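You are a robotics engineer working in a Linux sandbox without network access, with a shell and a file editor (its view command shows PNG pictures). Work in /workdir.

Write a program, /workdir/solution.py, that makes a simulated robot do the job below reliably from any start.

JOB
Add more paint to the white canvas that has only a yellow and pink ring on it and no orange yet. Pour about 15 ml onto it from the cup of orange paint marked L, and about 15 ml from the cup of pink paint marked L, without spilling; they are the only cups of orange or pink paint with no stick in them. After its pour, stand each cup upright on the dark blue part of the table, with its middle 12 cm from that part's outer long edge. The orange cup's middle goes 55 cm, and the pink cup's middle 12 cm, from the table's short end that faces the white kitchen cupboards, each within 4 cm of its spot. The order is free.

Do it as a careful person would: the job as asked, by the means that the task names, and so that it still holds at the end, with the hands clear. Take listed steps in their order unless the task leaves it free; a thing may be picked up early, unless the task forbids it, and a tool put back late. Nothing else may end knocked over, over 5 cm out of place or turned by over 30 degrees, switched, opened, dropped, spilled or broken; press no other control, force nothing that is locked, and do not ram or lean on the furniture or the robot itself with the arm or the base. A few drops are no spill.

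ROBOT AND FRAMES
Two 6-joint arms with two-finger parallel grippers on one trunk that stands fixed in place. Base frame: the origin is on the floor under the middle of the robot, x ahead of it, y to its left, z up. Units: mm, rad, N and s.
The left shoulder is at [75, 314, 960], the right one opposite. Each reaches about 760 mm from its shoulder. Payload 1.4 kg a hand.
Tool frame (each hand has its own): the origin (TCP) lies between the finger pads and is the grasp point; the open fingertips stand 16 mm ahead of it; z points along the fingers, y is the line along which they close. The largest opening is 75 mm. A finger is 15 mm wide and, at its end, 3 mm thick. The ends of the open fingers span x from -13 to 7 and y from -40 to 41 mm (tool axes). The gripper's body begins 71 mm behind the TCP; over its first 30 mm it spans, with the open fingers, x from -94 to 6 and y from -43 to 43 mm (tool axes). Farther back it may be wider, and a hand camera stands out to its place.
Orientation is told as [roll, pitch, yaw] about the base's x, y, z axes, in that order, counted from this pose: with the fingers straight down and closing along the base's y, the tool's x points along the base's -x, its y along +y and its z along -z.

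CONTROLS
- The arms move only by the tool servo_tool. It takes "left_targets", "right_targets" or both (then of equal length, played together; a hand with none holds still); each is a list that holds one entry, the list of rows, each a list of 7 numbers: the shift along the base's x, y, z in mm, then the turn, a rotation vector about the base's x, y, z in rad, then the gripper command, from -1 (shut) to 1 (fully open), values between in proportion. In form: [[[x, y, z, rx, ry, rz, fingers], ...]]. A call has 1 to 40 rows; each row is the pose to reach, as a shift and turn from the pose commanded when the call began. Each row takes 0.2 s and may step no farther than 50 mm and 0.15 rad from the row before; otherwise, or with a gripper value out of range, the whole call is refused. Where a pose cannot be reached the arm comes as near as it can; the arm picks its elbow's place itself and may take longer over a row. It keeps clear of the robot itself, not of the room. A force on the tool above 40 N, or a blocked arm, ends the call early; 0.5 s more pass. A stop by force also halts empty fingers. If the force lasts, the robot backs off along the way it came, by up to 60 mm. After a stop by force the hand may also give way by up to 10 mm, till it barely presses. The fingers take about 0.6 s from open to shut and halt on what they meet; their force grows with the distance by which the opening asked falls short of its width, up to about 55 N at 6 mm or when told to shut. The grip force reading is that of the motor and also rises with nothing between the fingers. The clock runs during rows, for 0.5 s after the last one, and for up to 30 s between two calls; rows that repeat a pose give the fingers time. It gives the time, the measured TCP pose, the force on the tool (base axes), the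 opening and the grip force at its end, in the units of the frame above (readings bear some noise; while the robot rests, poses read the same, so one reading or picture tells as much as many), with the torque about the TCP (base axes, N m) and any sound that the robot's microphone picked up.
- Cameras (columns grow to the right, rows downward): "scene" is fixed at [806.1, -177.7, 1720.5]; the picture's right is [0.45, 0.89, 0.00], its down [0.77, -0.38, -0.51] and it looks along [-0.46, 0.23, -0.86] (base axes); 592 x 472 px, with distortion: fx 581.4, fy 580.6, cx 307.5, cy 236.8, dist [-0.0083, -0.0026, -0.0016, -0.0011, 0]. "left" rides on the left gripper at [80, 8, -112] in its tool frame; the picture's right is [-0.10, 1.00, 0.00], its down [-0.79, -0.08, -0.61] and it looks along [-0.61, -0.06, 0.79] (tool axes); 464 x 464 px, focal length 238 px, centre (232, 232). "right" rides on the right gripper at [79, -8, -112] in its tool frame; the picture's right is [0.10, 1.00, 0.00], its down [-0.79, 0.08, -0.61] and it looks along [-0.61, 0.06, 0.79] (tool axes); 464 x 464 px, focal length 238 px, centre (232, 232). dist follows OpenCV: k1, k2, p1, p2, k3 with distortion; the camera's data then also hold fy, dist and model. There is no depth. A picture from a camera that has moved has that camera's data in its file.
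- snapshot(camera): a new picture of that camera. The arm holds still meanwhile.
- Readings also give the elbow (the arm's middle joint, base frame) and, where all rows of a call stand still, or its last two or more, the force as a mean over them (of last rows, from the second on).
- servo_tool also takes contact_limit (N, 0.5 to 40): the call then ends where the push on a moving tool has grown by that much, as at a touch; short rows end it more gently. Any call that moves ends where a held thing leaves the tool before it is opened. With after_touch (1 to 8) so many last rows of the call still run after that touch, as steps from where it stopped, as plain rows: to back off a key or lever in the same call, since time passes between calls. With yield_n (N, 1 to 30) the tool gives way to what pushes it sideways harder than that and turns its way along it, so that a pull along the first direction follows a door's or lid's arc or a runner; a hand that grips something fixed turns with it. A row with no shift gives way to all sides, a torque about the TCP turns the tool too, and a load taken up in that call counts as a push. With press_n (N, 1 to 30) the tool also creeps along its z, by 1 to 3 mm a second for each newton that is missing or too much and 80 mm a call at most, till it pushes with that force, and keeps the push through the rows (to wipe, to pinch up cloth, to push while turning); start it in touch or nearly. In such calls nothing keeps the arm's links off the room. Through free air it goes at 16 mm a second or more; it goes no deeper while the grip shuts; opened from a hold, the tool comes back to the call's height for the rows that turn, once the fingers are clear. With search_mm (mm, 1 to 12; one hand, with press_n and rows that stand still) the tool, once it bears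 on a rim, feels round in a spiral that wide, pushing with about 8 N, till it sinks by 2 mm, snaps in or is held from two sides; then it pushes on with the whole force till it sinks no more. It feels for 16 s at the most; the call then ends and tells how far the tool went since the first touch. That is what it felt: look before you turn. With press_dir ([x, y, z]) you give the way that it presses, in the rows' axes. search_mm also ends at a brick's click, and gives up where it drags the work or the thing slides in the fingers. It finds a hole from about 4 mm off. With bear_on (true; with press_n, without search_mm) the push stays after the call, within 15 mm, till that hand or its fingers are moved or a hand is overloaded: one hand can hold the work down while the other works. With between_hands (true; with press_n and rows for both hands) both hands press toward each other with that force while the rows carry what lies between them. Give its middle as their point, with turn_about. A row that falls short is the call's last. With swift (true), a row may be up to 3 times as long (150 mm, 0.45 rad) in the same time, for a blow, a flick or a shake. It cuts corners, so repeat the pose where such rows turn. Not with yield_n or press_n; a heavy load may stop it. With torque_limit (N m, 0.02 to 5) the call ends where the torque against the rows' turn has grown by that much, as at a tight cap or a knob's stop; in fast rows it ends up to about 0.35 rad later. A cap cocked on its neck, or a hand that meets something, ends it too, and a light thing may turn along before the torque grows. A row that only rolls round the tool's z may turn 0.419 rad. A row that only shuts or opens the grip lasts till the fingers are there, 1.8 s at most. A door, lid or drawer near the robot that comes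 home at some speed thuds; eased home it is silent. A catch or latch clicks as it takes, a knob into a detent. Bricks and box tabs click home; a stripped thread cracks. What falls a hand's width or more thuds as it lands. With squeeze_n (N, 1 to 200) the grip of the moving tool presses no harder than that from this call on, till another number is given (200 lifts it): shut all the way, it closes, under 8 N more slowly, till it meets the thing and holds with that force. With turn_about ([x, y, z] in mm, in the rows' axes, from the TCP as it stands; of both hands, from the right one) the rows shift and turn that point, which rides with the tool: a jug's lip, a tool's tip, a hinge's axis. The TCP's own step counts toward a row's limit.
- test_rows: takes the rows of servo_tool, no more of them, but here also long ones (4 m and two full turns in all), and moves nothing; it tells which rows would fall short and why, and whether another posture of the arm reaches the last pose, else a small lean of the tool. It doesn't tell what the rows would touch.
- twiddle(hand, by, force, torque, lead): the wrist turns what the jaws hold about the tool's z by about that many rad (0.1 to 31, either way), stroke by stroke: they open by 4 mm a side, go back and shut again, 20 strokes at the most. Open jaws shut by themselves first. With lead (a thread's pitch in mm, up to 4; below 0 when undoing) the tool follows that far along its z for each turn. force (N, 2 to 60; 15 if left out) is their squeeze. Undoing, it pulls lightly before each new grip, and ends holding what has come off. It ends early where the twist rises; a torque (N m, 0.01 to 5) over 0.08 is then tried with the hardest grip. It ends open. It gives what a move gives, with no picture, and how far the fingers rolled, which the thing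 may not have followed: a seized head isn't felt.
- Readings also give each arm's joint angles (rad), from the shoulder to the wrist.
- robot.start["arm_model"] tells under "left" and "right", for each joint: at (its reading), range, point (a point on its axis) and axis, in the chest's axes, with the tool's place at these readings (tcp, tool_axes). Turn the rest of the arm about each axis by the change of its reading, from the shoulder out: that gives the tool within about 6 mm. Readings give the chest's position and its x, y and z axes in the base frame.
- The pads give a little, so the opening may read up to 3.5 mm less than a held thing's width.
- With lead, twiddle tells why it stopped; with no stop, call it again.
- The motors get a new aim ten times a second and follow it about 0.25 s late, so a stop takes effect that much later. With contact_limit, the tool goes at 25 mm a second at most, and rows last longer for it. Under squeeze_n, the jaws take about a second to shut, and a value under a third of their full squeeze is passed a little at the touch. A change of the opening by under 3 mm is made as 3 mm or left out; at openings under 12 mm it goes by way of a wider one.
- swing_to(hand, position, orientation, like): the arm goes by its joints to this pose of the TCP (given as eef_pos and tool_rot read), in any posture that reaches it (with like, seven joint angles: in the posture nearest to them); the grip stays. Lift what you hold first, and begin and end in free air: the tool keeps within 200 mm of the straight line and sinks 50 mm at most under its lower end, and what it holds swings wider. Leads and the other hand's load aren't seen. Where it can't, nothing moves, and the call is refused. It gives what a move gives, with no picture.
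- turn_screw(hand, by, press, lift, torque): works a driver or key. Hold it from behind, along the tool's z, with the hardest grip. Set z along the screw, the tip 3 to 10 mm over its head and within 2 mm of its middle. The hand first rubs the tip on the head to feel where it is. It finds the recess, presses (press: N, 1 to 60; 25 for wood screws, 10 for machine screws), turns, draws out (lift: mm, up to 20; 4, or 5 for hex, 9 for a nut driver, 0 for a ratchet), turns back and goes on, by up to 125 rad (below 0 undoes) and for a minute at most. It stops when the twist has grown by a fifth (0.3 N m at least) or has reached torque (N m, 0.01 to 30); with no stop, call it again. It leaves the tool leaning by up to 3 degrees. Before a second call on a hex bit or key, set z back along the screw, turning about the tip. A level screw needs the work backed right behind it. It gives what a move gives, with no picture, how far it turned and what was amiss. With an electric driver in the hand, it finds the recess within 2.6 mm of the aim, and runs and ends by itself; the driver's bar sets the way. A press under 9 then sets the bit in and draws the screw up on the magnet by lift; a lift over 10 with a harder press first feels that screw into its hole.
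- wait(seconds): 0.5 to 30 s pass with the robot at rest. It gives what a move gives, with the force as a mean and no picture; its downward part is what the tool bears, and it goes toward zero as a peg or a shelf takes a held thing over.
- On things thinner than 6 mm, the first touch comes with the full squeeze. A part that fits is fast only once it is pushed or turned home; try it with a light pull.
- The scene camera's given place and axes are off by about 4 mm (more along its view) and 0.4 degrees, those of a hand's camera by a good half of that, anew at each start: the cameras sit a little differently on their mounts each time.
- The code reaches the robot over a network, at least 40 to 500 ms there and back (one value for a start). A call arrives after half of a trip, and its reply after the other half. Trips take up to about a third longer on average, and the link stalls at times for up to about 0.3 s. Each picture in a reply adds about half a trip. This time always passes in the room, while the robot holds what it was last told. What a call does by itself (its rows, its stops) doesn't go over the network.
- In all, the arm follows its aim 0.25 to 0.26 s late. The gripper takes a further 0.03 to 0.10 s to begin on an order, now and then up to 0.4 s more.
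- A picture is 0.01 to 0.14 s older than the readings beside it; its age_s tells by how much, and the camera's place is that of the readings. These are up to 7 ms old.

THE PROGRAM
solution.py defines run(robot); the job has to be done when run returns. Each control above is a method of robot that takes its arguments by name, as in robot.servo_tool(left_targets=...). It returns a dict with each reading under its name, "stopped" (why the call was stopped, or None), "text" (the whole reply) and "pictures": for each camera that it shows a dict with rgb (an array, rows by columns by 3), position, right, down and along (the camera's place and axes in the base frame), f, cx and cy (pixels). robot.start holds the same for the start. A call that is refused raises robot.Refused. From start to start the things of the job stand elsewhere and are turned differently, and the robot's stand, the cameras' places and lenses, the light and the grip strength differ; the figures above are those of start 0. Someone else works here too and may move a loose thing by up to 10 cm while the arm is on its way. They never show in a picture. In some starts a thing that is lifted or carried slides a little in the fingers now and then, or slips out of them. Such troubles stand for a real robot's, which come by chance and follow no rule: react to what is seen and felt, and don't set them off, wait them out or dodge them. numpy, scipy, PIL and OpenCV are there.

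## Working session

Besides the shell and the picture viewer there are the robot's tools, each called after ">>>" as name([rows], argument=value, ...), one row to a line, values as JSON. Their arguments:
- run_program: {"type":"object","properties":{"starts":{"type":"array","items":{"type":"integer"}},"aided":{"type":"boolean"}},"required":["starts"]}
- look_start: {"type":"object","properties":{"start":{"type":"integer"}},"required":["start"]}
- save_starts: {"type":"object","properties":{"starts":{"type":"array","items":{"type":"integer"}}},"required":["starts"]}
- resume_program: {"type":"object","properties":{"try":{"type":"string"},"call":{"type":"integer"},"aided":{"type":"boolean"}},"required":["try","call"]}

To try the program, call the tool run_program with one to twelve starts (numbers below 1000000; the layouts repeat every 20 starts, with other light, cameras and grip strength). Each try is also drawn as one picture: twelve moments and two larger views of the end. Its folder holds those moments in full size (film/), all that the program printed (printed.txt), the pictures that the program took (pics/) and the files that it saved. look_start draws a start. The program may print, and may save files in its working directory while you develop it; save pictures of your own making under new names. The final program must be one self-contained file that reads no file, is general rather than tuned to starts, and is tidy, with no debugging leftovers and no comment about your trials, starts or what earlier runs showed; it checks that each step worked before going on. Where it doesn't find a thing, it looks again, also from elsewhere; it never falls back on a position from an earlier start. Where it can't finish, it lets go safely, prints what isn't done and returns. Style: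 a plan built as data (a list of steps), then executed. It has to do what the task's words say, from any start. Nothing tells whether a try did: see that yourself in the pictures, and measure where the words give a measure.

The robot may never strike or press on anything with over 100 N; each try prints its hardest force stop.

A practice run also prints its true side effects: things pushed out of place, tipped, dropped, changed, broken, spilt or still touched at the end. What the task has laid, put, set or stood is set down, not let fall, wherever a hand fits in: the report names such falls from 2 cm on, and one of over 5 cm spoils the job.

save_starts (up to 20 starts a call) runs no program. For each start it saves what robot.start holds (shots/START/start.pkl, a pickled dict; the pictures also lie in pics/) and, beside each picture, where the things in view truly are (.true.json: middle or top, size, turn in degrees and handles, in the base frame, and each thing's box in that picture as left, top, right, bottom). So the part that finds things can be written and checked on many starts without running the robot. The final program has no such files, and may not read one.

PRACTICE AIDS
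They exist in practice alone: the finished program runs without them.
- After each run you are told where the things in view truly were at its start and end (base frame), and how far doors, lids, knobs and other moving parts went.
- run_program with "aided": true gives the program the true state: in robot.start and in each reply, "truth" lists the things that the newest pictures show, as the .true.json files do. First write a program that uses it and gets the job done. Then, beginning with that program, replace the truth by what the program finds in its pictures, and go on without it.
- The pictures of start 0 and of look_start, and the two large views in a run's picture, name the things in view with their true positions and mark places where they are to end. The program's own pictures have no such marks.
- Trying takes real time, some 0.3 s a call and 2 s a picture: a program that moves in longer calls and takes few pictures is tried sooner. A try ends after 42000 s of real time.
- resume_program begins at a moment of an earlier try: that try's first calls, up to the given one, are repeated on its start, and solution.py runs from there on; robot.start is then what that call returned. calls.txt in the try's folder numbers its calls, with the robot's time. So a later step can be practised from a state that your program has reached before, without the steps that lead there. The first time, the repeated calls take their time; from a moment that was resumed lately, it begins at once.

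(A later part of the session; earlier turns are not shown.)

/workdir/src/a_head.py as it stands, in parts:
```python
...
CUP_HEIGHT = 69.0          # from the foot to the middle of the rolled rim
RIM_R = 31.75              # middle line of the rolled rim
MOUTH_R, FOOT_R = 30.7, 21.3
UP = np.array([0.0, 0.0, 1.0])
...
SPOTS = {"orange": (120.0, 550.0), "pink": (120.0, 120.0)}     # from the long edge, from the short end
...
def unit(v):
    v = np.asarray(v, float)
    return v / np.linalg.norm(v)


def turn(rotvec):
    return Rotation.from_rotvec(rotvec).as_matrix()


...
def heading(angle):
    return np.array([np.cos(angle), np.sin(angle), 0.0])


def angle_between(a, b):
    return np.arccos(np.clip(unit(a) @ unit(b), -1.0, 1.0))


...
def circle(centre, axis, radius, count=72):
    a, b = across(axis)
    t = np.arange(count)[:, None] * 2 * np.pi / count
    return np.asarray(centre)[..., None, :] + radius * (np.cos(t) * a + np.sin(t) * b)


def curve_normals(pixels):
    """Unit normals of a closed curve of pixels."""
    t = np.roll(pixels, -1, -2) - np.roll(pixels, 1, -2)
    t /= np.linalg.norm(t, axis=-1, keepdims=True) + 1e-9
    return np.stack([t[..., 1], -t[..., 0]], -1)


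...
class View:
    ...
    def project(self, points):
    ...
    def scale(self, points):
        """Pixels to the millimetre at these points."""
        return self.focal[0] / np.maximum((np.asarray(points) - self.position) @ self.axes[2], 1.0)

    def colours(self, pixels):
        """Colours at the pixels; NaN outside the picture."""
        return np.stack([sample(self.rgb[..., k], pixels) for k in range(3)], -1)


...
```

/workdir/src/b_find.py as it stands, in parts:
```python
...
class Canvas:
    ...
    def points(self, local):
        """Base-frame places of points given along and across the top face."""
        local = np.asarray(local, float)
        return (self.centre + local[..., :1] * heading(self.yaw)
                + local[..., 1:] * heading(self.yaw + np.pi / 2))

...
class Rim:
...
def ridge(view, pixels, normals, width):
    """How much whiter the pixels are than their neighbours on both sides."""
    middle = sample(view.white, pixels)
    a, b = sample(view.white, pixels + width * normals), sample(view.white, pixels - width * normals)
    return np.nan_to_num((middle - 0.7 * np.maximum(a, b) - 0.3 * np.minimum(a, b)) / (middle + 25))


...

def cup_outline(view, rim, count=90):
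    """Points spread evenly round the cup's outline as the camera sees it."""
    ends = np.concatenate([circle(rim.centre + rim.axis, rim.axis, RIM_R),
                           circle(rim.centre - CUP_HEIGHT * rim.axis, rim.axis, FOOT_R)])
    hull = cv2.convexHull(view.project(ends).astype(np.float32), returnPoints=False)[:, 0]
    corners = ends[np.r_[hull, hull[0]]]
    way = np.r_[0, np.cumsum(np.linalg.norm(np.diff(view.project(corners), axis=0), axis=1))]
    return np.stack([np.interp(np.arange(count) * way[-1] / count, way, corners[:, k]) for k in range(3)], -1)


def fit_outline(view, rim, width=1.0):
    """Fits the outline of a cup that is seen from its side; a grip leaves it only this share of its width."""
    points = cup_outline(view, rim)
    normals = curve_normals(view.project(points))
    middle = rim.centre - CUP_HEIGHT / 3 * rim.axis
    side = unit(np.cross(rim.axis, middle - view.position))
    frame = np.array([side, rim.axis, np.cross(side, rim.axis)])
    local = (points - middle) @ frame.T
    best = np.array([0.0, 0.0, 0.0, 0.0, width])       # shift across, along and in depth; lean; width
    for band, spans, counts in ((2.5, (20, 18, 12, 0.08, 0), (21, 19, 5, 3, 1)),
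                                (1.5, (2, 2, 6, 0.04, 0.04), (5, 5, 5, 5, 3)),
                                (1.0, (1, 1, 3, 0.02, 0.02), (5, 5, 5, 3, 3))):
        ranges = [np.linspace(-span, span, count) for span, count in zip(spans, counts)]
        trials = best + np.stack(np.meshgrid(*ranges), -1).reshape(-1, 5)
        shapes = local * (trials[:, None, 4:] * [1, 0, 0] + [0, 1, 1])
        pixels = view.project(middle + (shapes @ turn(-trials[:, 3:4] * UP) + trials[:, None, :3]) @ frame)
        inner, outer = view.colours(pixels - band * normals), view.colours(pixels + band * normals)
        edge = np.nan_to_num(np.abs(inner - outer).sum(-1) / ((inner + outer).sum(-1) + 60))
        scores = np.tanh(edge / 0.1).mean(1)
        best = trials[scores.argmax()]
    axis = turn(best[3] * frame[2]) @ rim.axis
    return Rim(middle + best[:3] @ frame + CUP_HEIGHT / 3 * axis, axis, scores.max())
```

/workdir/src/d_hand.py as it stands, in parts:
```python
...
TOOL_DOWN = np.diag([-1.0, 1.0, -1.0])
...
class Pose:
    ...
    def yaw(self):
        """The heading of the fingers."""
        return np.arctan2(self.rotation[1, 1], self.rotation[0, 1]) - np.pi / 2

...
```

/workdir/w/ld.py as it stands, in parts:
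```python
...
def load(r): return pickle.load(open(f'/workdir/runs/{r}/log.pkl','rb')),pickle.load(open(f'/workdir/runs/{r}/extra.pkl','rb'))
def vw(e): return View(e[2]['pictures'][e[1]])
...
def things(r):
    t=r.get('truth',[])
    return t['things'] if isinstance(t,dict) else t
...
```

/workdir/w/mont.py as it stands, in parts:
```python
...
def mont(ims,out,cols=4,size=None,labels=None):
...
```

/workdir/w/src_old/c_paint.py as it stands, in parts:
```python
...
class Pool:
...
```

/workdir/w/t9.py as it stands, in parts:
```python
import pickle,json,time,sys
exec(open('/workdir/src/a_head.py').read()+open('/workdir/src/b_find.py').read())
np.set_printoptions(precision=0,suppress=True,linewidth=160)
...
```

View /workdir/w/o.png

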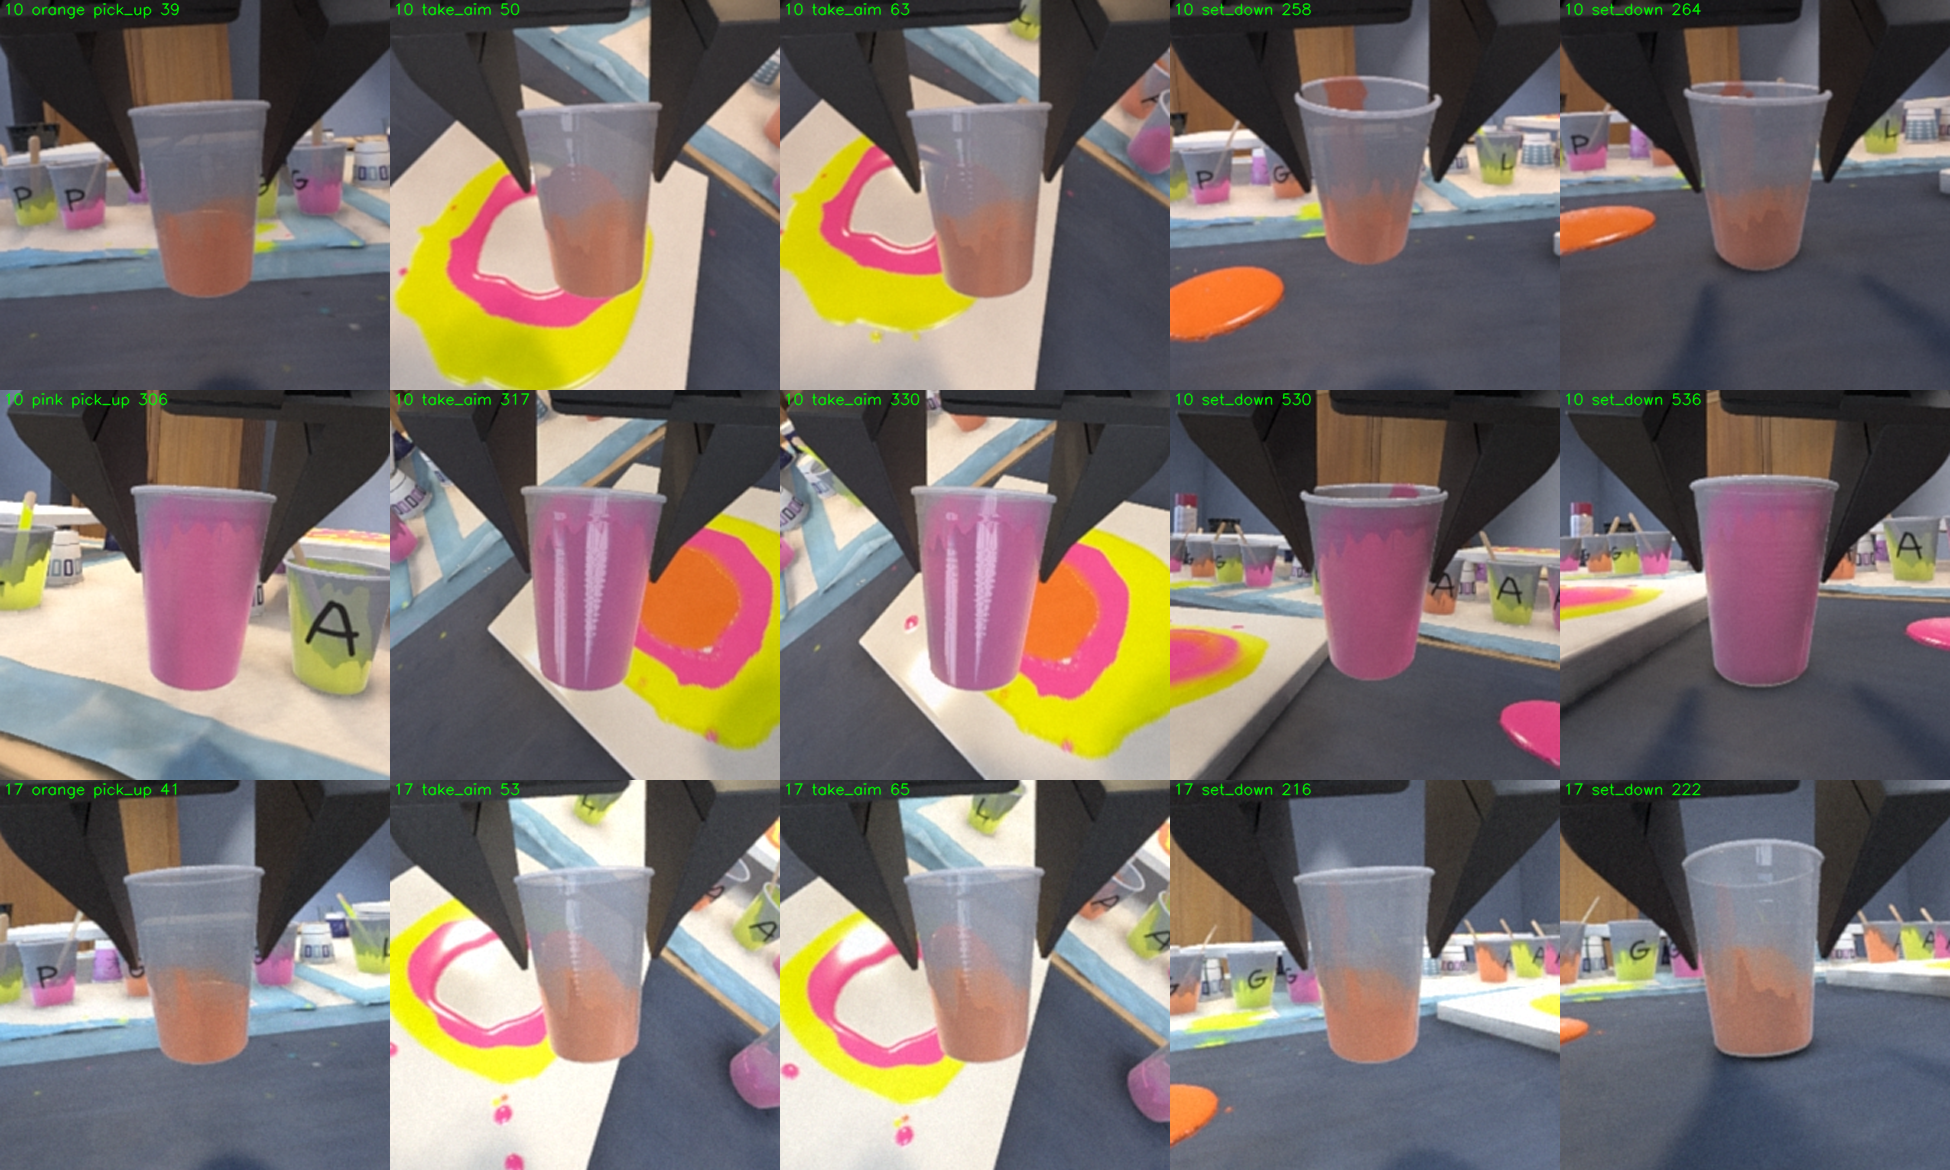

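```bash
cd /workdir && cp -r src w/src_020 && python3 - <<'E'
p='src/b_find.py'; s=open(p).read()
s=s[:s.index("def fit_outline")]+'''def best_outline(view, rim, trials, band):
    """The best of the trials, each a shift across, along and in depth, a lean and a width: its rim and its width."""
    middle = rim.centre - CUP_HEIGHT / 3 * rim.axis
    side = unit(np.cross(rim.axis, middle - view.position))
    frame = np.array([side, rim.axis, np.cross(side, rim.axis)])
    t = np.linspace(-1.0, 1.0, 24)[:, None]
    outline, near_rim = cup_outline(view, rim), rim.centre + RIM_R * (np.sin(t) * side - np.cos(t) * frame[2])

    def tried(points):
        shapes = (points - middle) @ frame.T * trials[:, None, 4:] ** [1, 0, -1]
        return view.project(middle + (shapes @ turn(-trials[:, 3:4] * UP) + trials[:, None, :3]) @ frame)

    pixels, normals = tried(outline), curve_normals(view.project(outline))
    inner, outer = view.colours(pixels - band * normals), view.colours(pixels + band * normals)
    edge = np.tanh(np.nan_to_num(np.abs(inner - outer).sum(-1) / ((inner + outer).sum(-1) + 60)) / 0.1).mean(1)
    upward = unit(view.project(rim.centre + rim.axis) - view.project(rim.centre))
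    line = np.tanh(np.maximum(ridge(view, tried(near_rim), upward, 2.4 * view.scale(rim.centre)), 0) / 0.12).mean(1)
    k = np.argmax(edge + 0.25 * line)
    axis = turn(trials[k, 3] * frame[2]) @ rim.axis
    return edge[k] + 0.25 * line[k], Rim(middle + trials[k, :3] @ frame + CUP_HEIGHT / 3 * axis, axis, edge[k]), trials[k, 4]


def fit_outline(view, rim, width=1.0, pitch=0.0):
    """Fits a cup that is seen from its side; a grip narrows it to a share of its width and may let it pitch."""
    for band, pitches, spans, counts in ((2.5, np.linspace(-1, 1, 5), (12, 14, 10, 0.08, 0), (13, 15, 3, 3, 1)),
                                         (1.5, np.linspace(-0.4, 0.4, 5), (2, 2, 6, 0.04, 0.04), (5, 5, 5, 3, 3)),
                                         (1.0, np.linspace(-0.2, 0.2, 7), (1, 1, 3, 0.02, 0.02), (5, 5, 3, 3, 3))):
        ranges = [np.linspace(-span, span, count) for span, count in zip(spans, counts)]
        trials = np.stack(np.meshgrid(*ranges), -1).reshape(-1, 5) + [0, 0, 0, 0, width]
        side = unit(np.cross(rim.axis, rim.centre - view.position))
        axes = turn(np.unique(pitch * pitches)[:, None] * side) @ rim.axis
        _, rim, width = max((best_outline(view, Rim(rim.centre + CUP_HEIGHT / 3 * (axis - rim.axis), axis), trials, band)
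                             for axis in axes), key=lambda entry: entry[0])
    return rim
'''
open(p,'w').write(s)
E
cd w; cat > t60.py <<'E'
from ds import *
import time
def pose(e):
    side=e[1]; q=e[3]; return Pose(np.array(q[side+'_eef_pos']),Rotation.from_euler('xyz',q[side+'_tool_rot']).as_matrix()@TOOL_DOWN)
def track(r,col,pics=None):
    L,(X,M)=load(r); es=[e for e in L if e[0].startswith(col) and 'check_hold' in e[0]]; out=[]
    if not es: return out
    P=pose(es[0]); hold=Rim(P.rotation.T@(21*UP+4*heading(P.yaw())),P.rotation.T@UP)
    for e in es:
        P=pose(e); V=vw(e); t0=time.time()
        rim=fit_outline(V,Rim(P.position+P.rotation@hold.centre,P.rotation@hold.axis),0.88,0.2)
        hold=Rim(P.rotation.T@(rim.centre-P.position),P.rotation.T@rim.axis)
        t=[x for x in things(e[2]) if x['name']=='paint cup' and np.linalg.norm(x['centre']-P.position)<60]
        out.append((e[3]['time'],np.degrees(np.arctan2(-hold.axis[0],-hold.axis[2])),np.degrees(hold.axis[1]),*(hold.centre-21*hold.axis),np.degrees(angle_between(rim.axis,UP)),t[0]['tilt'] if t else np.nan,100*rim.support,time.time()-t0))
        if pics is not None:
            im=cv2.resize(img(e),None,fx=2,fy=2,interpolation=cv2.INTER_CUBIC); side=unit(np.cross(rim.axis,rim.centre-V.position)); d=np.cross(side,rim.axis)
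            pts=np.concatenate([circle(rim.centre,rim.axis,RIM_R,40),circle(rim.centre-69*rim.axis,rim.axis,FOOT_R,24)]); q=pts-rim.centre
            pts=pts-0.12*(q@side)[:,None]*side+0.136*(q@d)[:,None]*d
            for u in V.project(pts): cv2.circle(im,tuple((2*u+0.5).round().astype(int)),1,(0,255,0),-1)
            pics.append((im[170:570,270:670][::-1,::-1].copy(),'%s %.0f p%.1f'%(r[9:],e[3]['time'],out[-1][1])))
    return np.array(out)
if __name__=='__main__':
    I=[]
    for r,col in (('020_start10','orange'),('020_start10','pink'),('020_start17','orange')):
        J=[]; print(r,col); print(track(r,col,J)); I+=[J[1],J[2],J[-3],J[-2],J[-1]]
    mont([a for a,b in I],'o.png',5,(390,390),[b for a,b in I])
E
python3 t60.py
```

```text
020_start10 orange
[[ 36.1  50.3  -1.   -1.8  -0.8   7.4   4.8   1.   90.1   0.5]
 [ 38.9  48.1  -0.9  -2.5  -1.3   6.6   5.2   2.   81.6   0.5]
 [ 50.4  48.1  -0.9  -2.2  -0.3   7.   48.2  49.   76.3   0.4]
 [ 52.7  47.3  -0.8  -2.5  -0.8   6.6  48.3  49.   78.6   0.5]
 [ 63.3  47.3  -0.8  -2.1  -0.8   7.   47.8  49.   77.4   0.4]
 [257.5  33.3  -4.5 -14.5  -0.3  11.4  17.8  16.   73.8   0.5]
 [263.6  38.3  -3.7 -11.   -0.5   4.8  13.5  10.   86.9   0.4]]
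020_start10 pink
[[303.2  48.1   0.5  -2.6   1.    3.    1.4   1.   77.4   0.5]
 [305.9  46.6   0.5  -1.2   0.9   0.1   1.2   2.   82.9   0.5]
 [317.2  48.8   1.7  -1.1   0.    4.4  48.8  50.   82.1   0.5]
 [320.6  50.4   0.6  -0.7  -0.    4.9  50.6  50.   82.2   0.5]
 [329.9  48.    1.7   0.6  -0.1   1.9  48.1  50.   80.9   0.5]
 [529.6  51.5   1.9  -7.4  -1.1   8.6   0.7  12.   69.5   0.5]
 [535.7  49.9   3.   -2.7  -0.4  -0.5   3.6   4.   91.7   0.5]]
020_start17 orange
[[ 38.7  51.3  -1.2  -6.5   0.5   5.3   5.7   0.   80.9   0.4]
 [ 41.3  49.8  -1.1  -6.8   0.5   4.9   5.4   1.   78.6   0.5]
 [ 53.   46.8   0.2  -7.9   0.5   3.8  47.8  52.   73.9   0.4]
 [ 56.   47.5  -1.   -7.5   0.5   4.2  47.3  51.   74.5   0.5]
 [ 65.1  48.3  -1.1  -7.5   0.5   4.2  48.1  52.   71.    0.4]
 [215.5  48.3   0.1  -7.2   0.5   4.5   2.6   5.   80.    0.5]
 [221.5  59.8  -0.5  -7.1   1.2   0.4   6.8   3.   88.6   0.5]]
```

View /workdir/w/o.png

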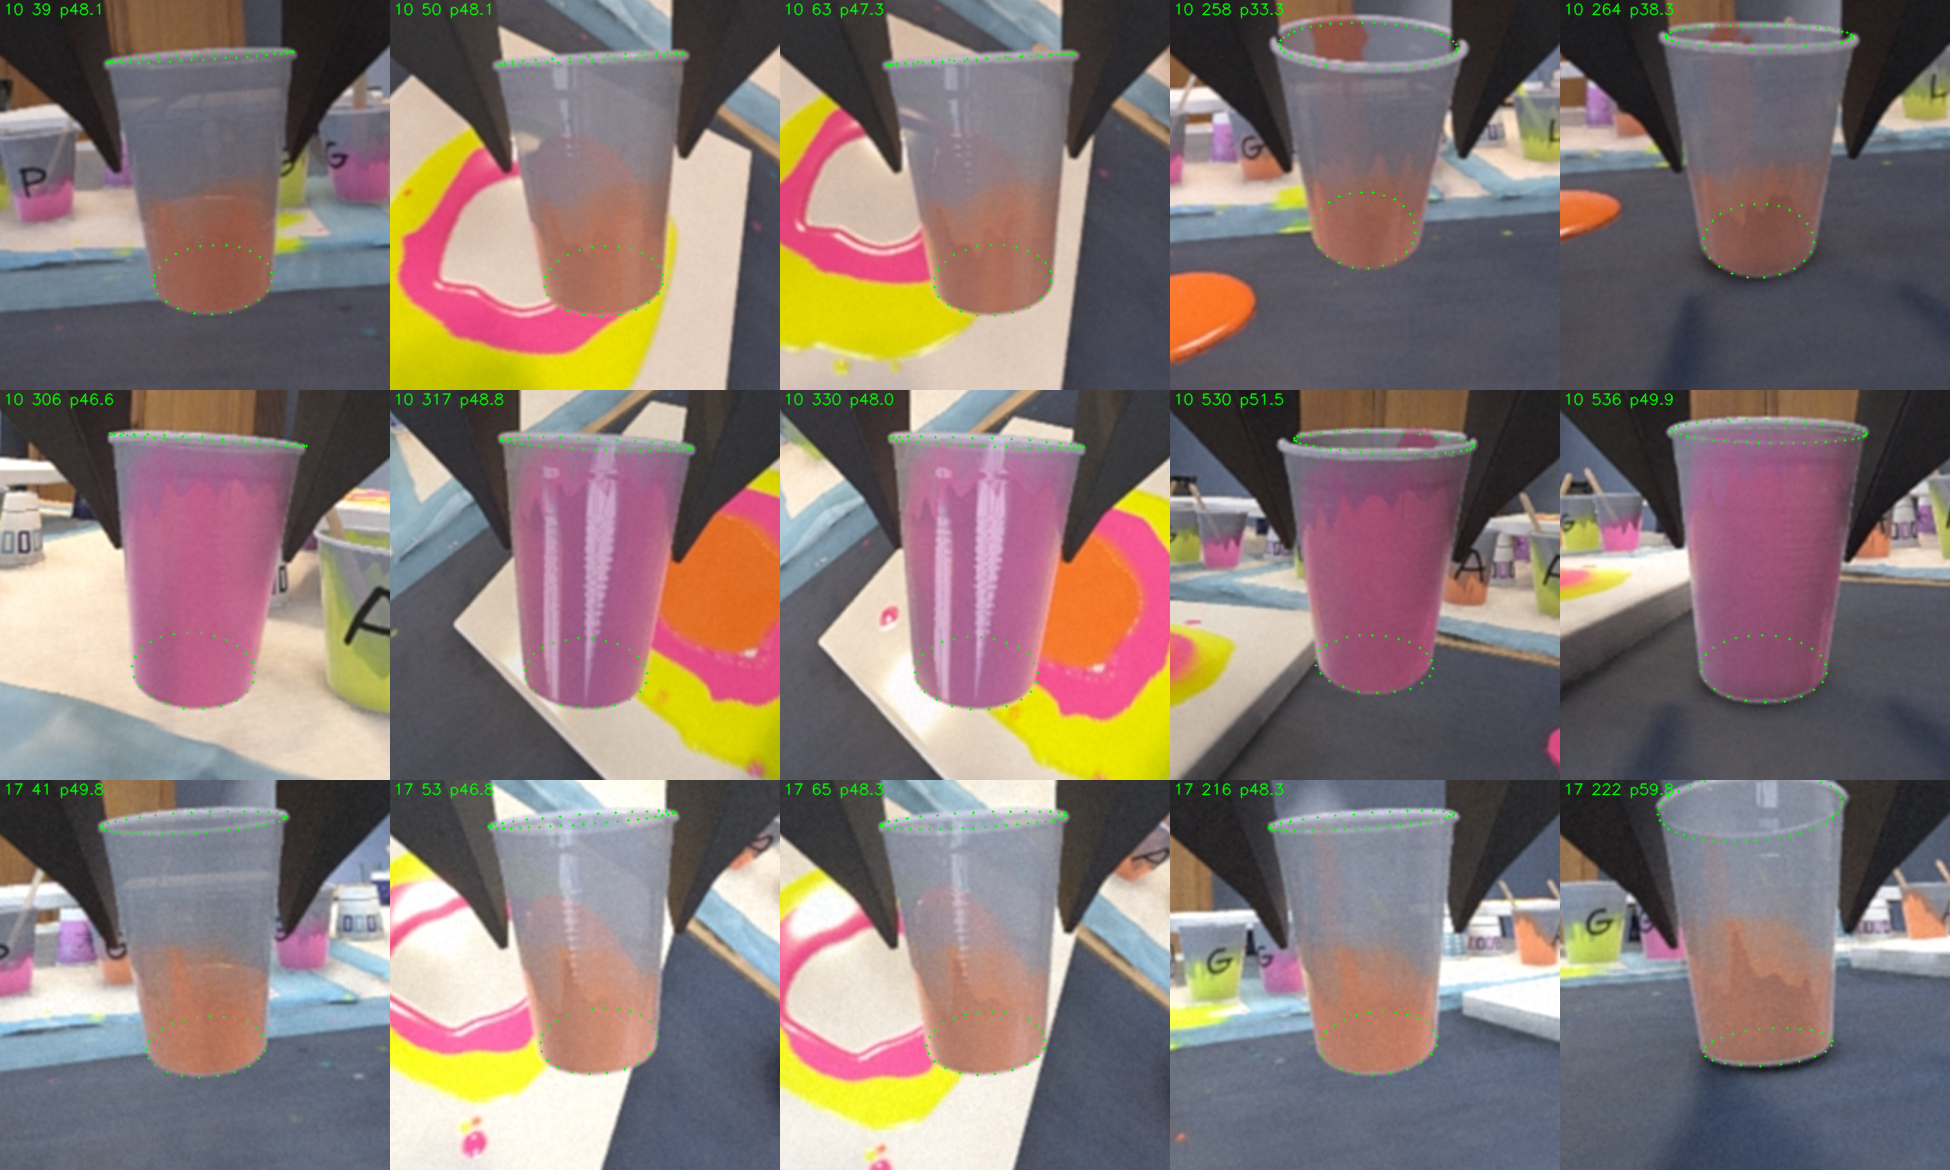

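```bash
cd /workdir && python3 - <<'E'
p='src/b_find.py'; s=open(p).read()
s=s[:s.index("def cup_outline")]+'''def cup_hull(view, rim):
    """The corners of a cup's outline in the picture."""
    ends = np.concatenate([circle(rim.centre, rim.axis, RIM_R),
                           circle(rim.centre - CUP_HEIGHT * rim.axis, rim.axis, FOOT_R)])
    return cv2.convexHull(view.project(ends).round().astype(np.int32))


class SideView:
    """A cup seen from its side: the two edges of its wall and the near halves of its foot and rim.

    A guess of its pose is a shift across, up and away, a lean, a pitch, and the share of its width that a grip leaves.
    """
    EDGES = 54                     # so many of its points lie on edges, the others on the white line of the rim

    def __init__(self, view, rim):
        self.view, self.middle = view, rim.centre - CUP_HEIGHT / 3 * rim.axis
        side = unit(np.cross(rim.axis, self.middle - view.position))
        self.frame = np.array([side, rim.axis, np.cross(side, rim.axis)])
        grazing, wall = np.arccos(MOUTH_R / np.linalg.norm(self.middle - view.position)), np.linspace(9, 66, 18)
        depths = np.r_[wall, np.full(18, CUP_HEIGHT), wall[::-1], np.zeros(30)]
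        angles = np.r_[np.full(18, -grazing), np.linspace(-1.1, 1.1, 18), np.full(18, grazing), np.linspace(1.3, -1.3, 30)]
        radii = np.where(depths > 0, np.interp(depths, (0, CUP_HEIGHT), (MOUTH_R, FOOT_R)), RIM_R)
        self.points = np.stack([radii * np.sin(angles), CUP_HEIGHT / 3 - depths, -radii * np.cos(angles)], -1)

    def placed(self, guesses, points):
        guesses = np.atleast_2d(guesses)
        shapes = points * guesses[:, None, 5:] ** [1, 0, -1]
        turns = turn(guesses[:, 3:4] * [0, 0, 1] + guesses[:, 4:5] * [1, 0, 0])
        return self.middle + (shapes @ turns.transpose(0, 2, 1) + guesses[:, None, :3]) @ self.frame

    def pixels(self, guesses):
        return self.view.project(self.placed(guesses, self.points))

    def signs(self, pixels, normals, band):
        """How clearly each point's edge or line shows at these pixels."""
        edge, line = pixels[..., :self.EDGES, :], pixels[..., self.EDGES:, :]
        inner, outer = (self.view.colours(edge + k * band * normals[:self.EDGES]) for k in (-1, 1))
        contrast = np.nan_to_num(np.abs(inner - outer).sum(-1) / ((inner + outer).sum(-1) + 60))
        whiter = ridge(self.view, line, normals[self.EDGES:], 2.4 * self.view.scale(self.middle))
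        return np.concatenate([contrast, np.maximum(whiter, 0)], -1)

    def search(self, guess):
        """The best of a coarse grid of guesses round this one."""
        ranges = np.arange(-16, 17, 2), np.arange(-16, 17, 2), (-9, 0, 9), (-0.07, 0, 0.07), 0, 0
        guesses = guess + np.stack(np.meshgrid(*ranges), -1).reshape(-1, 6)
        signs = self.signs(self.pixels(guesses), curve_normals(self.pixels(guess)[0]), 2.5)
        return guesses[np.tanh(signs / 0.1).mean(1).argmax()]

    def refine(self, guess, leeway):
        """The rim that fits best near a guess; leeway is how far its pitch and width may be expected to differ."""
        first = guess
        for reach in (4.0, 3.0, 2.0, 1.5):
            pixels = self.pixels(guess)[0]
            normals, offsets = curve_normals(pixels), np.arange(-reach, reach + 0.01, 0.25)
            profile = self.signs(pixels + offsets[:, None, None] * normals, normals, 1.0).T
            peak, at = profile.max(1), profile.argmax(1)
            weight = np.clip(profile - 0.6 * peak[:, None], 0, None) * (np.abs(offsets - offsets[at, None]) < 2)
            found = pixels + (weight @ offsets / (weight.sum(1) + 1e-9))[:, None] * normals
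            seen = (peak > 0.03) & (at > 0) & (at < len(offsets) - 1)

            def misfit(x):
                return np.r_[((self.pixels(x)[0] - found) * normals).sum(1) * seen,
                             (x - first) / [30, 30, 30, 0.3, leeway, leeway / 3]]

            fit = least_squares(misfit, guess, loss="cauchy", f_scale=reach / 4, x_scale=[1, 1, 3, 0.02, 0.02, 0.02])
            guess = fit.x
        middle, centre = self.placed(guess, np.array([[0, 0, 0], [0, CUP_HEIGHT / 3, 0]]))[0]
        support = np.tanh(self.signs(self.pixels(guess)[0], normals, 1.0) / 0.1).mean()
        return Rim(centre, unit(centre - middle), support)


def fit_standing(view, rim):
    cup = SideView(view, rim)
    return cup.refine(cup.search(np.array([0, 0, 0, 0, 0, 1.0])), 0.02)


def fit_held(view, rim):
    cup = SideView(view, rim)
    guesses = [cup.search(np.array([0, 0, 0, 0, pitch, 0.88])) for pitch in (0, -0.1, 0.1, -0.2, 0.2)]
    return max((cup.refine(guess, 0.2) for guess in guesses), key=lambda rim: rim.support)
'''
open(p,'w').write(s)
E
cd w; sed -i 's/fit_outline(V,Rim(P.position+P.rotation@hold.centre,P.rotation@hold.axis),0.88,0.2)/fit_held(V,Rim(P.position+P.rotation@hold.centre,P.rotation@hold.axis))/' t60.py; python3 t60.py
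```

```text
020_start10 orange
[[ 36.1  51.2  -1.4  -2.2  -1.2   8.3   4.2   1.   90.9   0.3]
 [ 38.9  49.9  -1.   -2.7  -1.4   8.    3.7   2.   81.4   0.3]
 [ 50.4  48.5  -1.1  -2.8  -0.3   8.3  48.5  49.   76.    0.3]
 [ 52.7  48.5  -1.6  -2.7  -1.    8.   49.   49.   79.2   0.3]
 [ 63.3  48.1  -1.8  -2.4  -1.2   7.7  48.   49.   85.    0.3]
 [257.5  32.1  -4.  -11.6  -0.8   6.8  18.8  16.   77.8   0.3]
 [263.6  36.4  -3.7  -9.3  -0.3   1.5  15.4  10.   92.1   0.3]]
020_start10 pink
[[303.2  50.5   1.   -2.7   0.9   4.6   2.3   1.   79.3   0.3]
 [305.9  49.5   0.4  -2.1   1.    3.1   3.    2.   83.2   0.3]
 [317.2  49.4   0.6  -1.1  -0.2   4.6  49.8  50.   81.6   0.3]
 [320.6  49.2   0.8  -0.1  -0.    3.2  49.5  50.   82.2   0.3]
 [329.9  49.    0.8  -0.   -0.2   3.4  49.4  50.   81.2   0.3]
 [529.6  39.5   3.1  -4.2   0.3   1.8  11.5  12.   83.6   0.3]
 [535.7  50.5   3.1  -2.3  -0.2  -0.5   3.1   4.   91.9   0.3]]
020_start17 orange
[[ 38.7  50.1  -0.7  -6.5   0.6   5.    4.5   0.   88.9   0.3]
 [ 41.3  48.7  -0.6  -6.6   0.6   3.8   4.3   1.   77.7   0.3]
 [ 53.   50.1  -1.   -8.3   0.1   6.3  50.1  52.   70.6   0.3]
 [ 56.   49.4  -0.9  -8.    0.6   5.8  49.   51.   70.    0.3]
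 [ 65.1  40.5   0.   -6.3   0.7   0.8  42.1  52.   62.9   0.3]
 [215.5  49.   -0.4  -7.1   0.7   5.1   2.    5.   83.4   0.4]
 [221.5  58.1  -1.1  -6.8   1.1  -0.7   5.2   3.   89.    0.3]]
```

View /workdir/w/o.png

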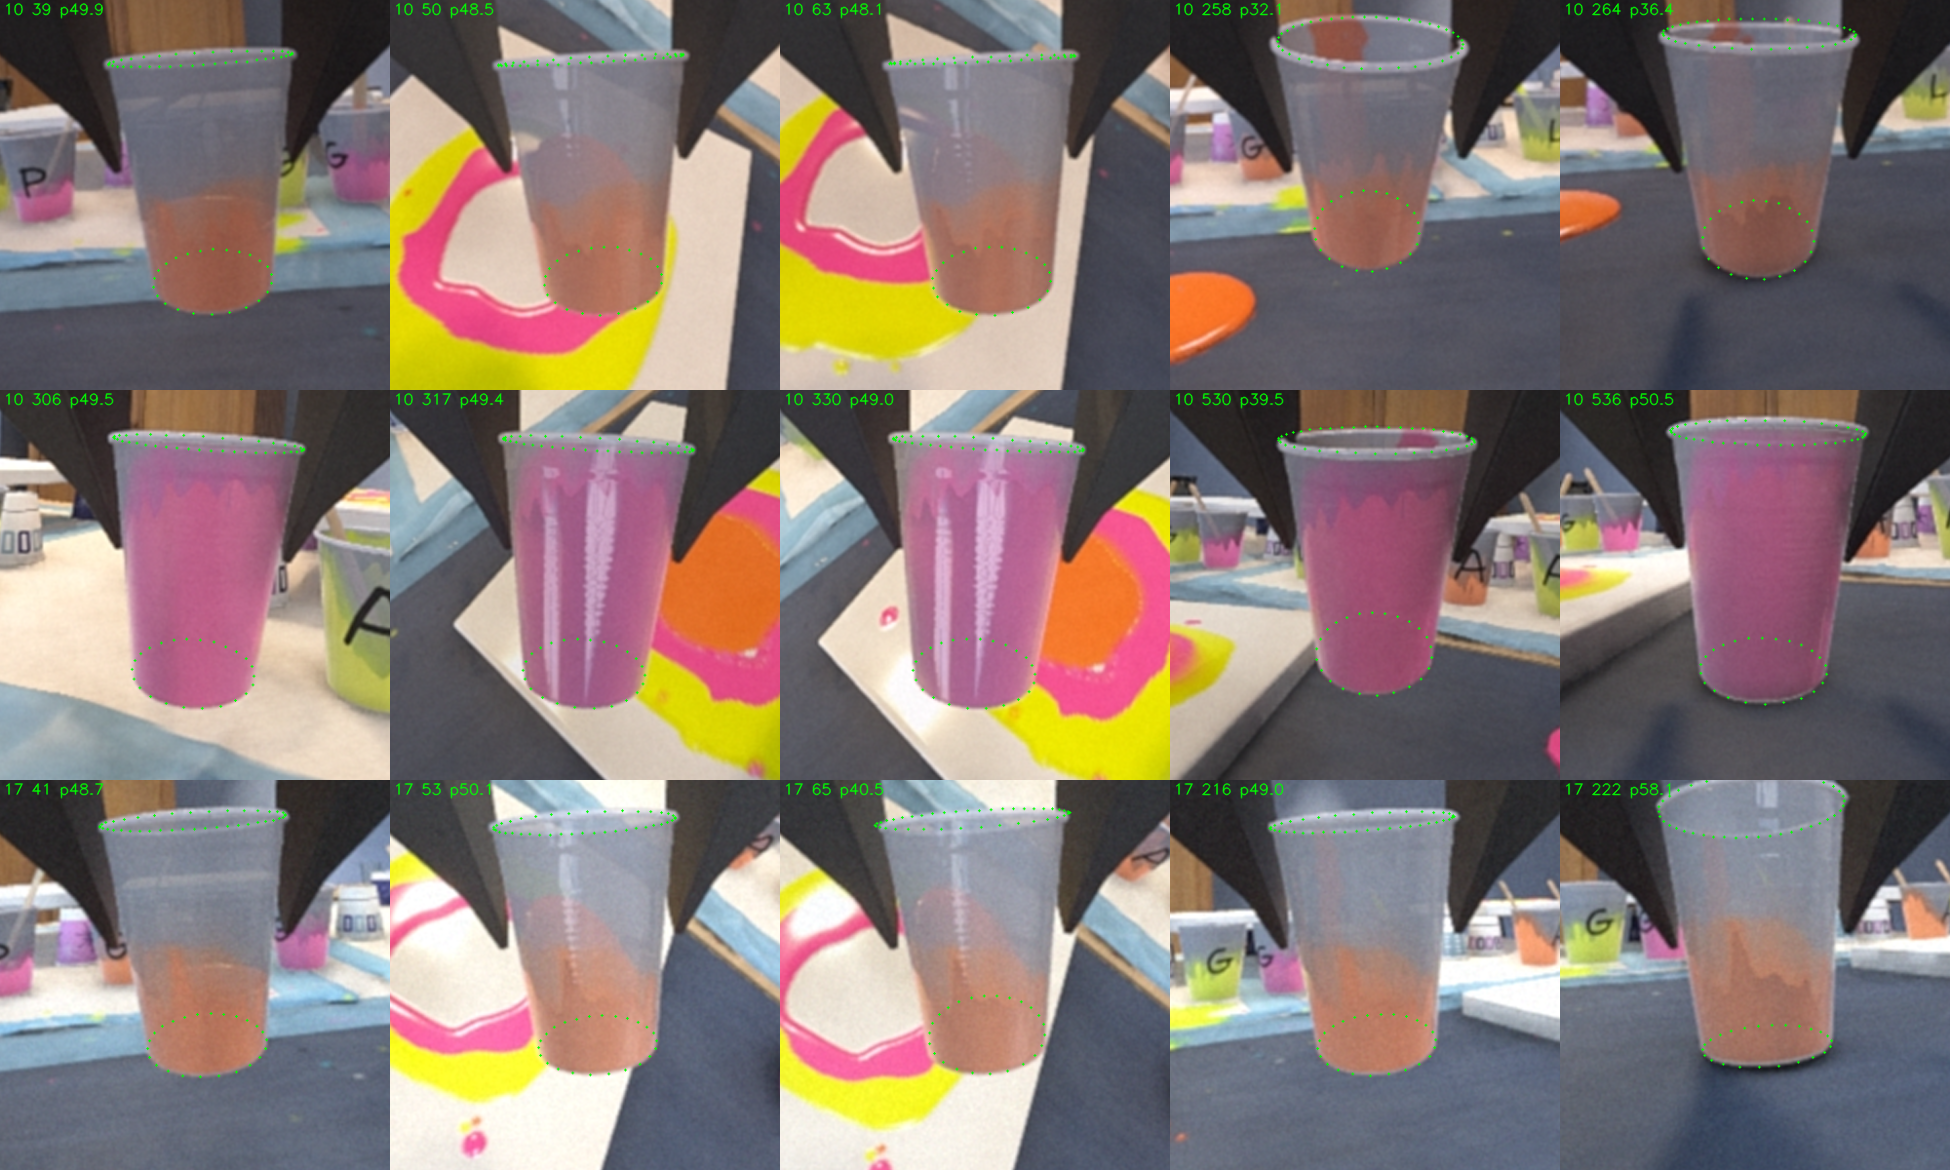

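```bash
cd /workdir && python3 - <<'E'
p='src/b_find.py'; s=open(p).read()
s=s[:s.index("class SideView")]+'''class SideView:
    """A cup seen from its side, as five curves: its wall's two edges, its foot, its top, and its rim's white line.

    A guess of its pose is a shift across, up and away, a lean, a pitch, and the share of its width that a grip leaves.
    """

    def __init__(self, view, rim):
        self.view, self.middle = view, rim.centre - CUP_HEIGHT / 3 * rim.axis
        side = unit(np.cross(rim.axis, self.middle - view.position))
        self.frame = np.array([side, rim.axis, np.cross(side, rim.axis)])
        grazing = np.arccos(MOUTH_R / np.linalg.norm(self.middle - view.position))
        wall, arc, one = np.linspace(9, 66, 18), np.linspace(-1.2, 1.2, 18), np.ones(18)
        depths = np.array([wall, wall, CUP_HEIGHT * one, -one, 0 * one, -one])
        angles = np.array([-grazing * one, grazing * one, arc, arc, arc, np.pi - arc])
        radii = np.where(depths > 0, np.interp(depths, (0, CUP_HEIGHT), (MOUTH_R, FOOT_R)), RIM_R)
        self.points = np.stack([radii * np.sin(angles), CUP_HEIGHT / 3 - depths, -radii * np.cos(angles)], -1)

    def placed(self, guesses, points):
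        guesses = np.atleast_2d(guesses)
        shapes = points.reshape(-1, 3) * guesses[:, None, 5:] ** [1, 0, -1]
        turns = turn(guesses[:, 3:4] * [0, 0, 1] + guesses[:, 4:5] * [1, 0, 0])
        placed = self.middle + (shapes @ turns.transpose(0, 2, 1) + guesses[:, None, :3]) @ self.frame
        return placed.reshape(-1, *points.shape)

    def pixels(self, guesses):
        """The curves for each guess; the top is the near or the far half of the rim, whichever shows higher."""
        pixels = self.view.project(self.placed(guesses, self.points))
        upward = np.subtract(*self.view.project([self.middle + self.frame[1], self.middle]))
        far_shows = (pixels[:, 5] - pixels[:, 3]).mean(1) @ upward > 0
        pixels[far_shows, 3] = pixels[far_shows, 5]
        return pixels[:, :5]

    def normals(self, guess):
        tangents = np.gradient(self.pixels(guess)[0], axis=1)
        return tangents[..., ::-1] * [1, -1] / np.linalg.norm(tangents, axis=-1, keepdims=True)

    def signs(self, pixels, normals, band):
        """How clearly each point's edge or line shows at these pixels."""
        inner, outer = (self.view.colours(pixels[:, :4] + k * band * normals[:4]) for k in (-1, 1))
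        contrast = np.nan_to_num(np.abs(inner - outer).sum(-1) / ((inner + outer).sum(-1) + 60))
        whiter = ridge(self.view, pixels[:, 4:], normals[4:], 2.4 * self.view.scale(self.middle))
        return np.concatenate([contrast, np.maximum(whiter, 0)], 1)

    def support(self, guesses, band):
        guesses = np.atleast_2d(guesses)
        return np.tanh(self.signs(self.pixels(guesses), self.normals(guesses[0]), band) / 0.1).mean((1, 2))

    def search(self, guess):
        """The best of a coarse grid of guesses round this one."""
        ranges = np.arange(-18, 19, 2), np.arange(-16, 17, 2), (-9, 0, 9), (-0.07, 0, 0.07), 0, 0
        guesses = guess + np.stack(np.meshgrid(*ranges), -1).reshape(-1, 6)
        return guesses[self.support(guesses, 2.5).argmax()]

    def refine(self, guess, leeway):
        """The rim that fits best near a guess; leeway is how far its pitch and width may be expected to differ."""
        first = guess
        for reach in (4.0, 3.0, 2.0, 1.5):
            pixels, normals = self.pixels(guess)[0], self.normals(guess)
            offsets = np.arange(-reach, reach + 0.01, 0.25)[:, None, None]
            profile = self.signs(pixels + offsets[..., None] * normals, normals, 1.0)
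            peak, at = profile.max(0), offsets.flat[profile.argmax(0)]
            weight = np.clip(profile - 0.6 * peak, 0, None) * (np.abs(offsets - at) < 2)
            found = pixels + ((weight * offsets).sum(0) / (weight.sum(0) + 1e-9))[..., None] * normals
            seen = (peak > 0.03) & (np.abs(at) < reach)

            def misfit(x):
                return np.r_[((self.pixels(x)[0] - found) * normals).sum(-1)[seen],
                             (x - first) / [30, 30, 30, 0.3, leeway, leeway / 3]]

            guess = least_squares(misfit, guess, loss="cauchy", f_scale=reach / 4, x_scale=[50, 50, 150, 1, 1, 1]).x
        middle, centre = self.placed(guess, np.array([[0, 0, 0], [0, CUP_HEIGHT / 3, 0]]))[0]
        return Rim(centre, unit(centre - middle), self.support(guess, 1.0)[0])


def fit_standing(view, rim):
    cup = SideView(view, rim)
    return cup.refine(cup.search(np.array([0, 0, 0, 0, 0, 1.0])), 0.02)


def fit_held(view, rim):
    """Fits a cup that is squeezed between the fingers; a pose far from the expected one has to fit clearly better."""
    cup, expected = SideView(view, rim), np.array([0, 0, 0, 0, 0, 0.88])
    near = cup.refine(expected, 0.2)
    guesses = [cup.search(expected + [0, 0, 0, 0, pitch, 0]) for pitch in (0, -0.1, 0.1, -0.2, 0.2)]
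    far = max((cup.refine(guess, 0.2) for guess in guesses), key=lambda rim: rim.support)
    return far if far.support > near.support + 0.03 else near
'''
open(p,'w').write(s)
E
cd w; cat > t61.py <<'E'
exec(open('t60.py').read().split("if __name__")[0])
from multiprocessing import Pool
def f(a): return a,track(*a)
jobs=[(r,c) for r in sorted(os.listdir('/workdir/runs')) if r[:3] in('013','020') and os.path.exists(f'/workdir/runs/{r}/log.pkl') for c in SPOTS]
with Pool(2) as P:
    for (r,c),A in P.map(f,jobs):
        if len(A): print(r,c[0],' '.join('%.1f'%a for a in A[:,1]),'| s',A[:,8].min().round(),'| tilt-true',(A[:,6]-A[:,7]).round().astype(int),'t%.1f'%A[:,9].mean())
E
python3 t61.py
```

```text
013_start10 o 49.6 49.2 47.7 46.9 47.2 45.6 47.6 | s 75.0 | tilt-true [ 5  1 -1 -2 -2  4  2] t0.5
013_start11 p 50.8 50.3 50.1 49.6 49.3 49.0 51.3 | s 72.0 | tilt-true [ 4  3  1  1  0 -3 -4] t0.5
013_start13 o 49.6 49.7 50.9 51.1 49.0 50.7 49.5 54.8 | s 68.0 | tilt-true [ 3  4  2  2  1  2 -4  1] t0.5
013_start13 p 49.9 49.6 48.9 49.0 48.7 51.1 | s 84.0 | tilt-true [ 1  0 -1  0  0  1] t0.5
013_start14 o 49.7 49.2 49.0 49.4 49.1 48.2 49.6 | s 78.0 | tilt-true [ 5  4  3  3  3 -3 -5] t0.5
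013_start14 p 49.4 49.0 48.9 48.7 48.3 50.7 | s 84.0 | tilt-true [ 1  1  0  0 -1  0] t0.5
013_start15 o 49.7 49.7 47.3 48.0 42.1 41.6 41.6 41.6 | s 73.0 | tilt-true [ 5  5  3  4 -1 -1 -1 -1] t0.5
013_start16 o 49.8 48.4 48.5 48.5 47.8 48.8 | s 83.0 | tilt-true [ 2  1 -1  0  2  2] t0.5
013_start16 p 49.9 49.0 49.1 49.3 49.0 47.1 48.5 | s 80.0 | tilt-true [4 2 1 1 0 4 0] t0.5
013_start17 o 50.2 49.8 49.9 49.1 49.3 48.8 52.7 | s 65.0 | tilt-true [ 4  4 -2 -3 -3 -4 -1] t0.5
013_start17 p 49.2 48.0 48.9 48.7 48.0 48.0 | s 69.0 | tilt-true [ 1  1 -3 -2  1  0] t0.5
013_start18 o 49.4 48.4 48.7 48.7 48.3 51.5 | s 77.0 | tilt-true [ 1  0  1  1 -1 -1] t0.5
013_start18 p 48.9 49.4 47.7 47.6 48.3 49.0 | s 70.0 | tilt-true [ 0 -1 -1 -2  0  1] t0.5
013_start19 o 49.0 48.8 48.5 48.6 47.7 50.9 | s 79.0 | tilt-true [ 4  3  3  4 -2 -2] t0.5
013_start19 p 50.6 49.6 49.4 49.2 49.0 53.1 | s 80.0 | tilt-true [ 4  2  2  1 -1 -3] t0.5
013_start9 o 49.9 49.4 48.9 48.9 49.3 49.5 | s 80.0 | tilt-true [ 0 -1 -2 -1  1 -1] t0.5
013_start9 p 49.5 50.0 48.2 48.2 48.7 52.1 | s 84.0 | tilt-true [ 3  0 -3 -3 -1 -3] t0.5
020_start10 o 50.4 47.6 47.9 48.2 48.2 31.9 37.9 | s 76.0 | tilt-true [ 4  4 -1  0 -1  3  4] t0.5
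020_start10 p 50.4 49.1 48.5 48.7 48.6 40.4 50.5 | s 81.0 | tilt-true [ 1  1 -1 -1 -1 -1 -1] t0.5
020_start12 o 50.4 49.8 46.7 46.7 46.6 41.3 45.7 | s 71.0 | tilt-true [ 5  5 -2 -2 -2 -4 -2] t0.5
020_start12 p 49.6 48.5 48.8 48.3 48.4 40.4 41.7 | s 78.0 | tilt-true [3 2 1 1 1 3 2] t0.5
020_start16 o 49.3 48.3 48.5 48.4 47.7 51.2 | s 83.0 | tilt-true [ 2  0  0  0  1 -2] t0.5
020_start16 p 49.7 48.8 48.7 48.8 48.4 47.5 50.8 | s 82.0 | tilt-true [ 4  2  0  1  0  4 -3] t0.4
020_start17 o 49.8 49.2 49.4 48.9 49.9 48.6 57.4 | s 68.0 | tilt-true [ 4  3 -2 -2 -2 -3  2] t0.5
020_start17 p 49.5 50.0 50.1 47.9 49.8 51.8 | s 67.0 | tilt-true [ 2 -2 -1 -4 -1 -2] t0.5
020_start18 o 49.3 48.3 48.2 48.4 47.9 54.3 | s 78.0 | tilt-true [ 1  2  1  1 -1 -1] t0.5
020_start18 p 50.1 49.2 48.7 49.2 48.3 53.7 | s 71.0 | tilt-true [ 0  0 -1  1  0 -2] t0.5
020_start19 o 49.9 49.3 48.9 48.9 48.4 57.9 | s 78.0 | tilt-true [ 2  2  3  3 -2 -1] t0.5
```

```bash
cd /workdir/w; cat > t62.py <<'E'
exec(open('t60.py').read().split("if __name__")[0])
J=[]; print(track('013_start15','orange',J)); K=[]; print(track('020_start12','orange',K))
I=J[1:6]+K[1:2]+K[-4:]
mont([a for a,b in I],'o.png',5,(390,390),[b for a,b in I])
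E
python3 t62.py
```

```text
[[ 19.9  49.7   1.1  -5.6   1.8   3.7   6.    1.   94.4   0.5]
 [ 22.1  49.7   0.6  -6.1   0.5   4.7   5.7   1.   83.7   0.5]
 [ 32.6  47.3   2.4  -7.7   1.    2.9  48.2  45.   76.2   0.5]
 [ 40.8  48.    3.   -7.8   0.4   4.   48.7  45.   73.    0.5]
 [213.7  42.1   4.3 -11.1  -0.1  -6.2   9.1  10.   86.4   0.5]
 [218.   41.6   4.5 -11.   -0.2  -7.1   9.1  10.   87.9   0.5]
 [225.2  41.6   4.5 -10.9   0.2  -6.8   9.4  10.   85.7   0.5]
 [229.3  41.6   4.4 -10.6   0.1  -7.1   9.4  10.   87.3   0.5]]
[[ 32.1  50.4   0.6  -3.   -0.9   3.5   5.1   0.   88.9   0.5]
 [ 34.2  49.8   0.6  -3.4  -0.6   3.7   5.9   1.   80.5   0.5]
 [ 44.9  46.7  -1.9  -7.    0.3   4.3  44.9  47.   71.5   0.5]
 [ 46.5  46.7  -1.7  -7.3   0.2   4.4  46.7  49.   70.9   0.5]
 [ 55.   46.6  -1.9  -7.5   0.2   4.5  46.6  49.   71.5   0.5]
 [211.7  41.3  -3.8 -11.1   1.2  -1.7   9.6  14.   81.1   0.5]
 [216.8  45.7   2.5 -14.   -1.   -7.5   7.4   9.   87.2   0.5]]
```

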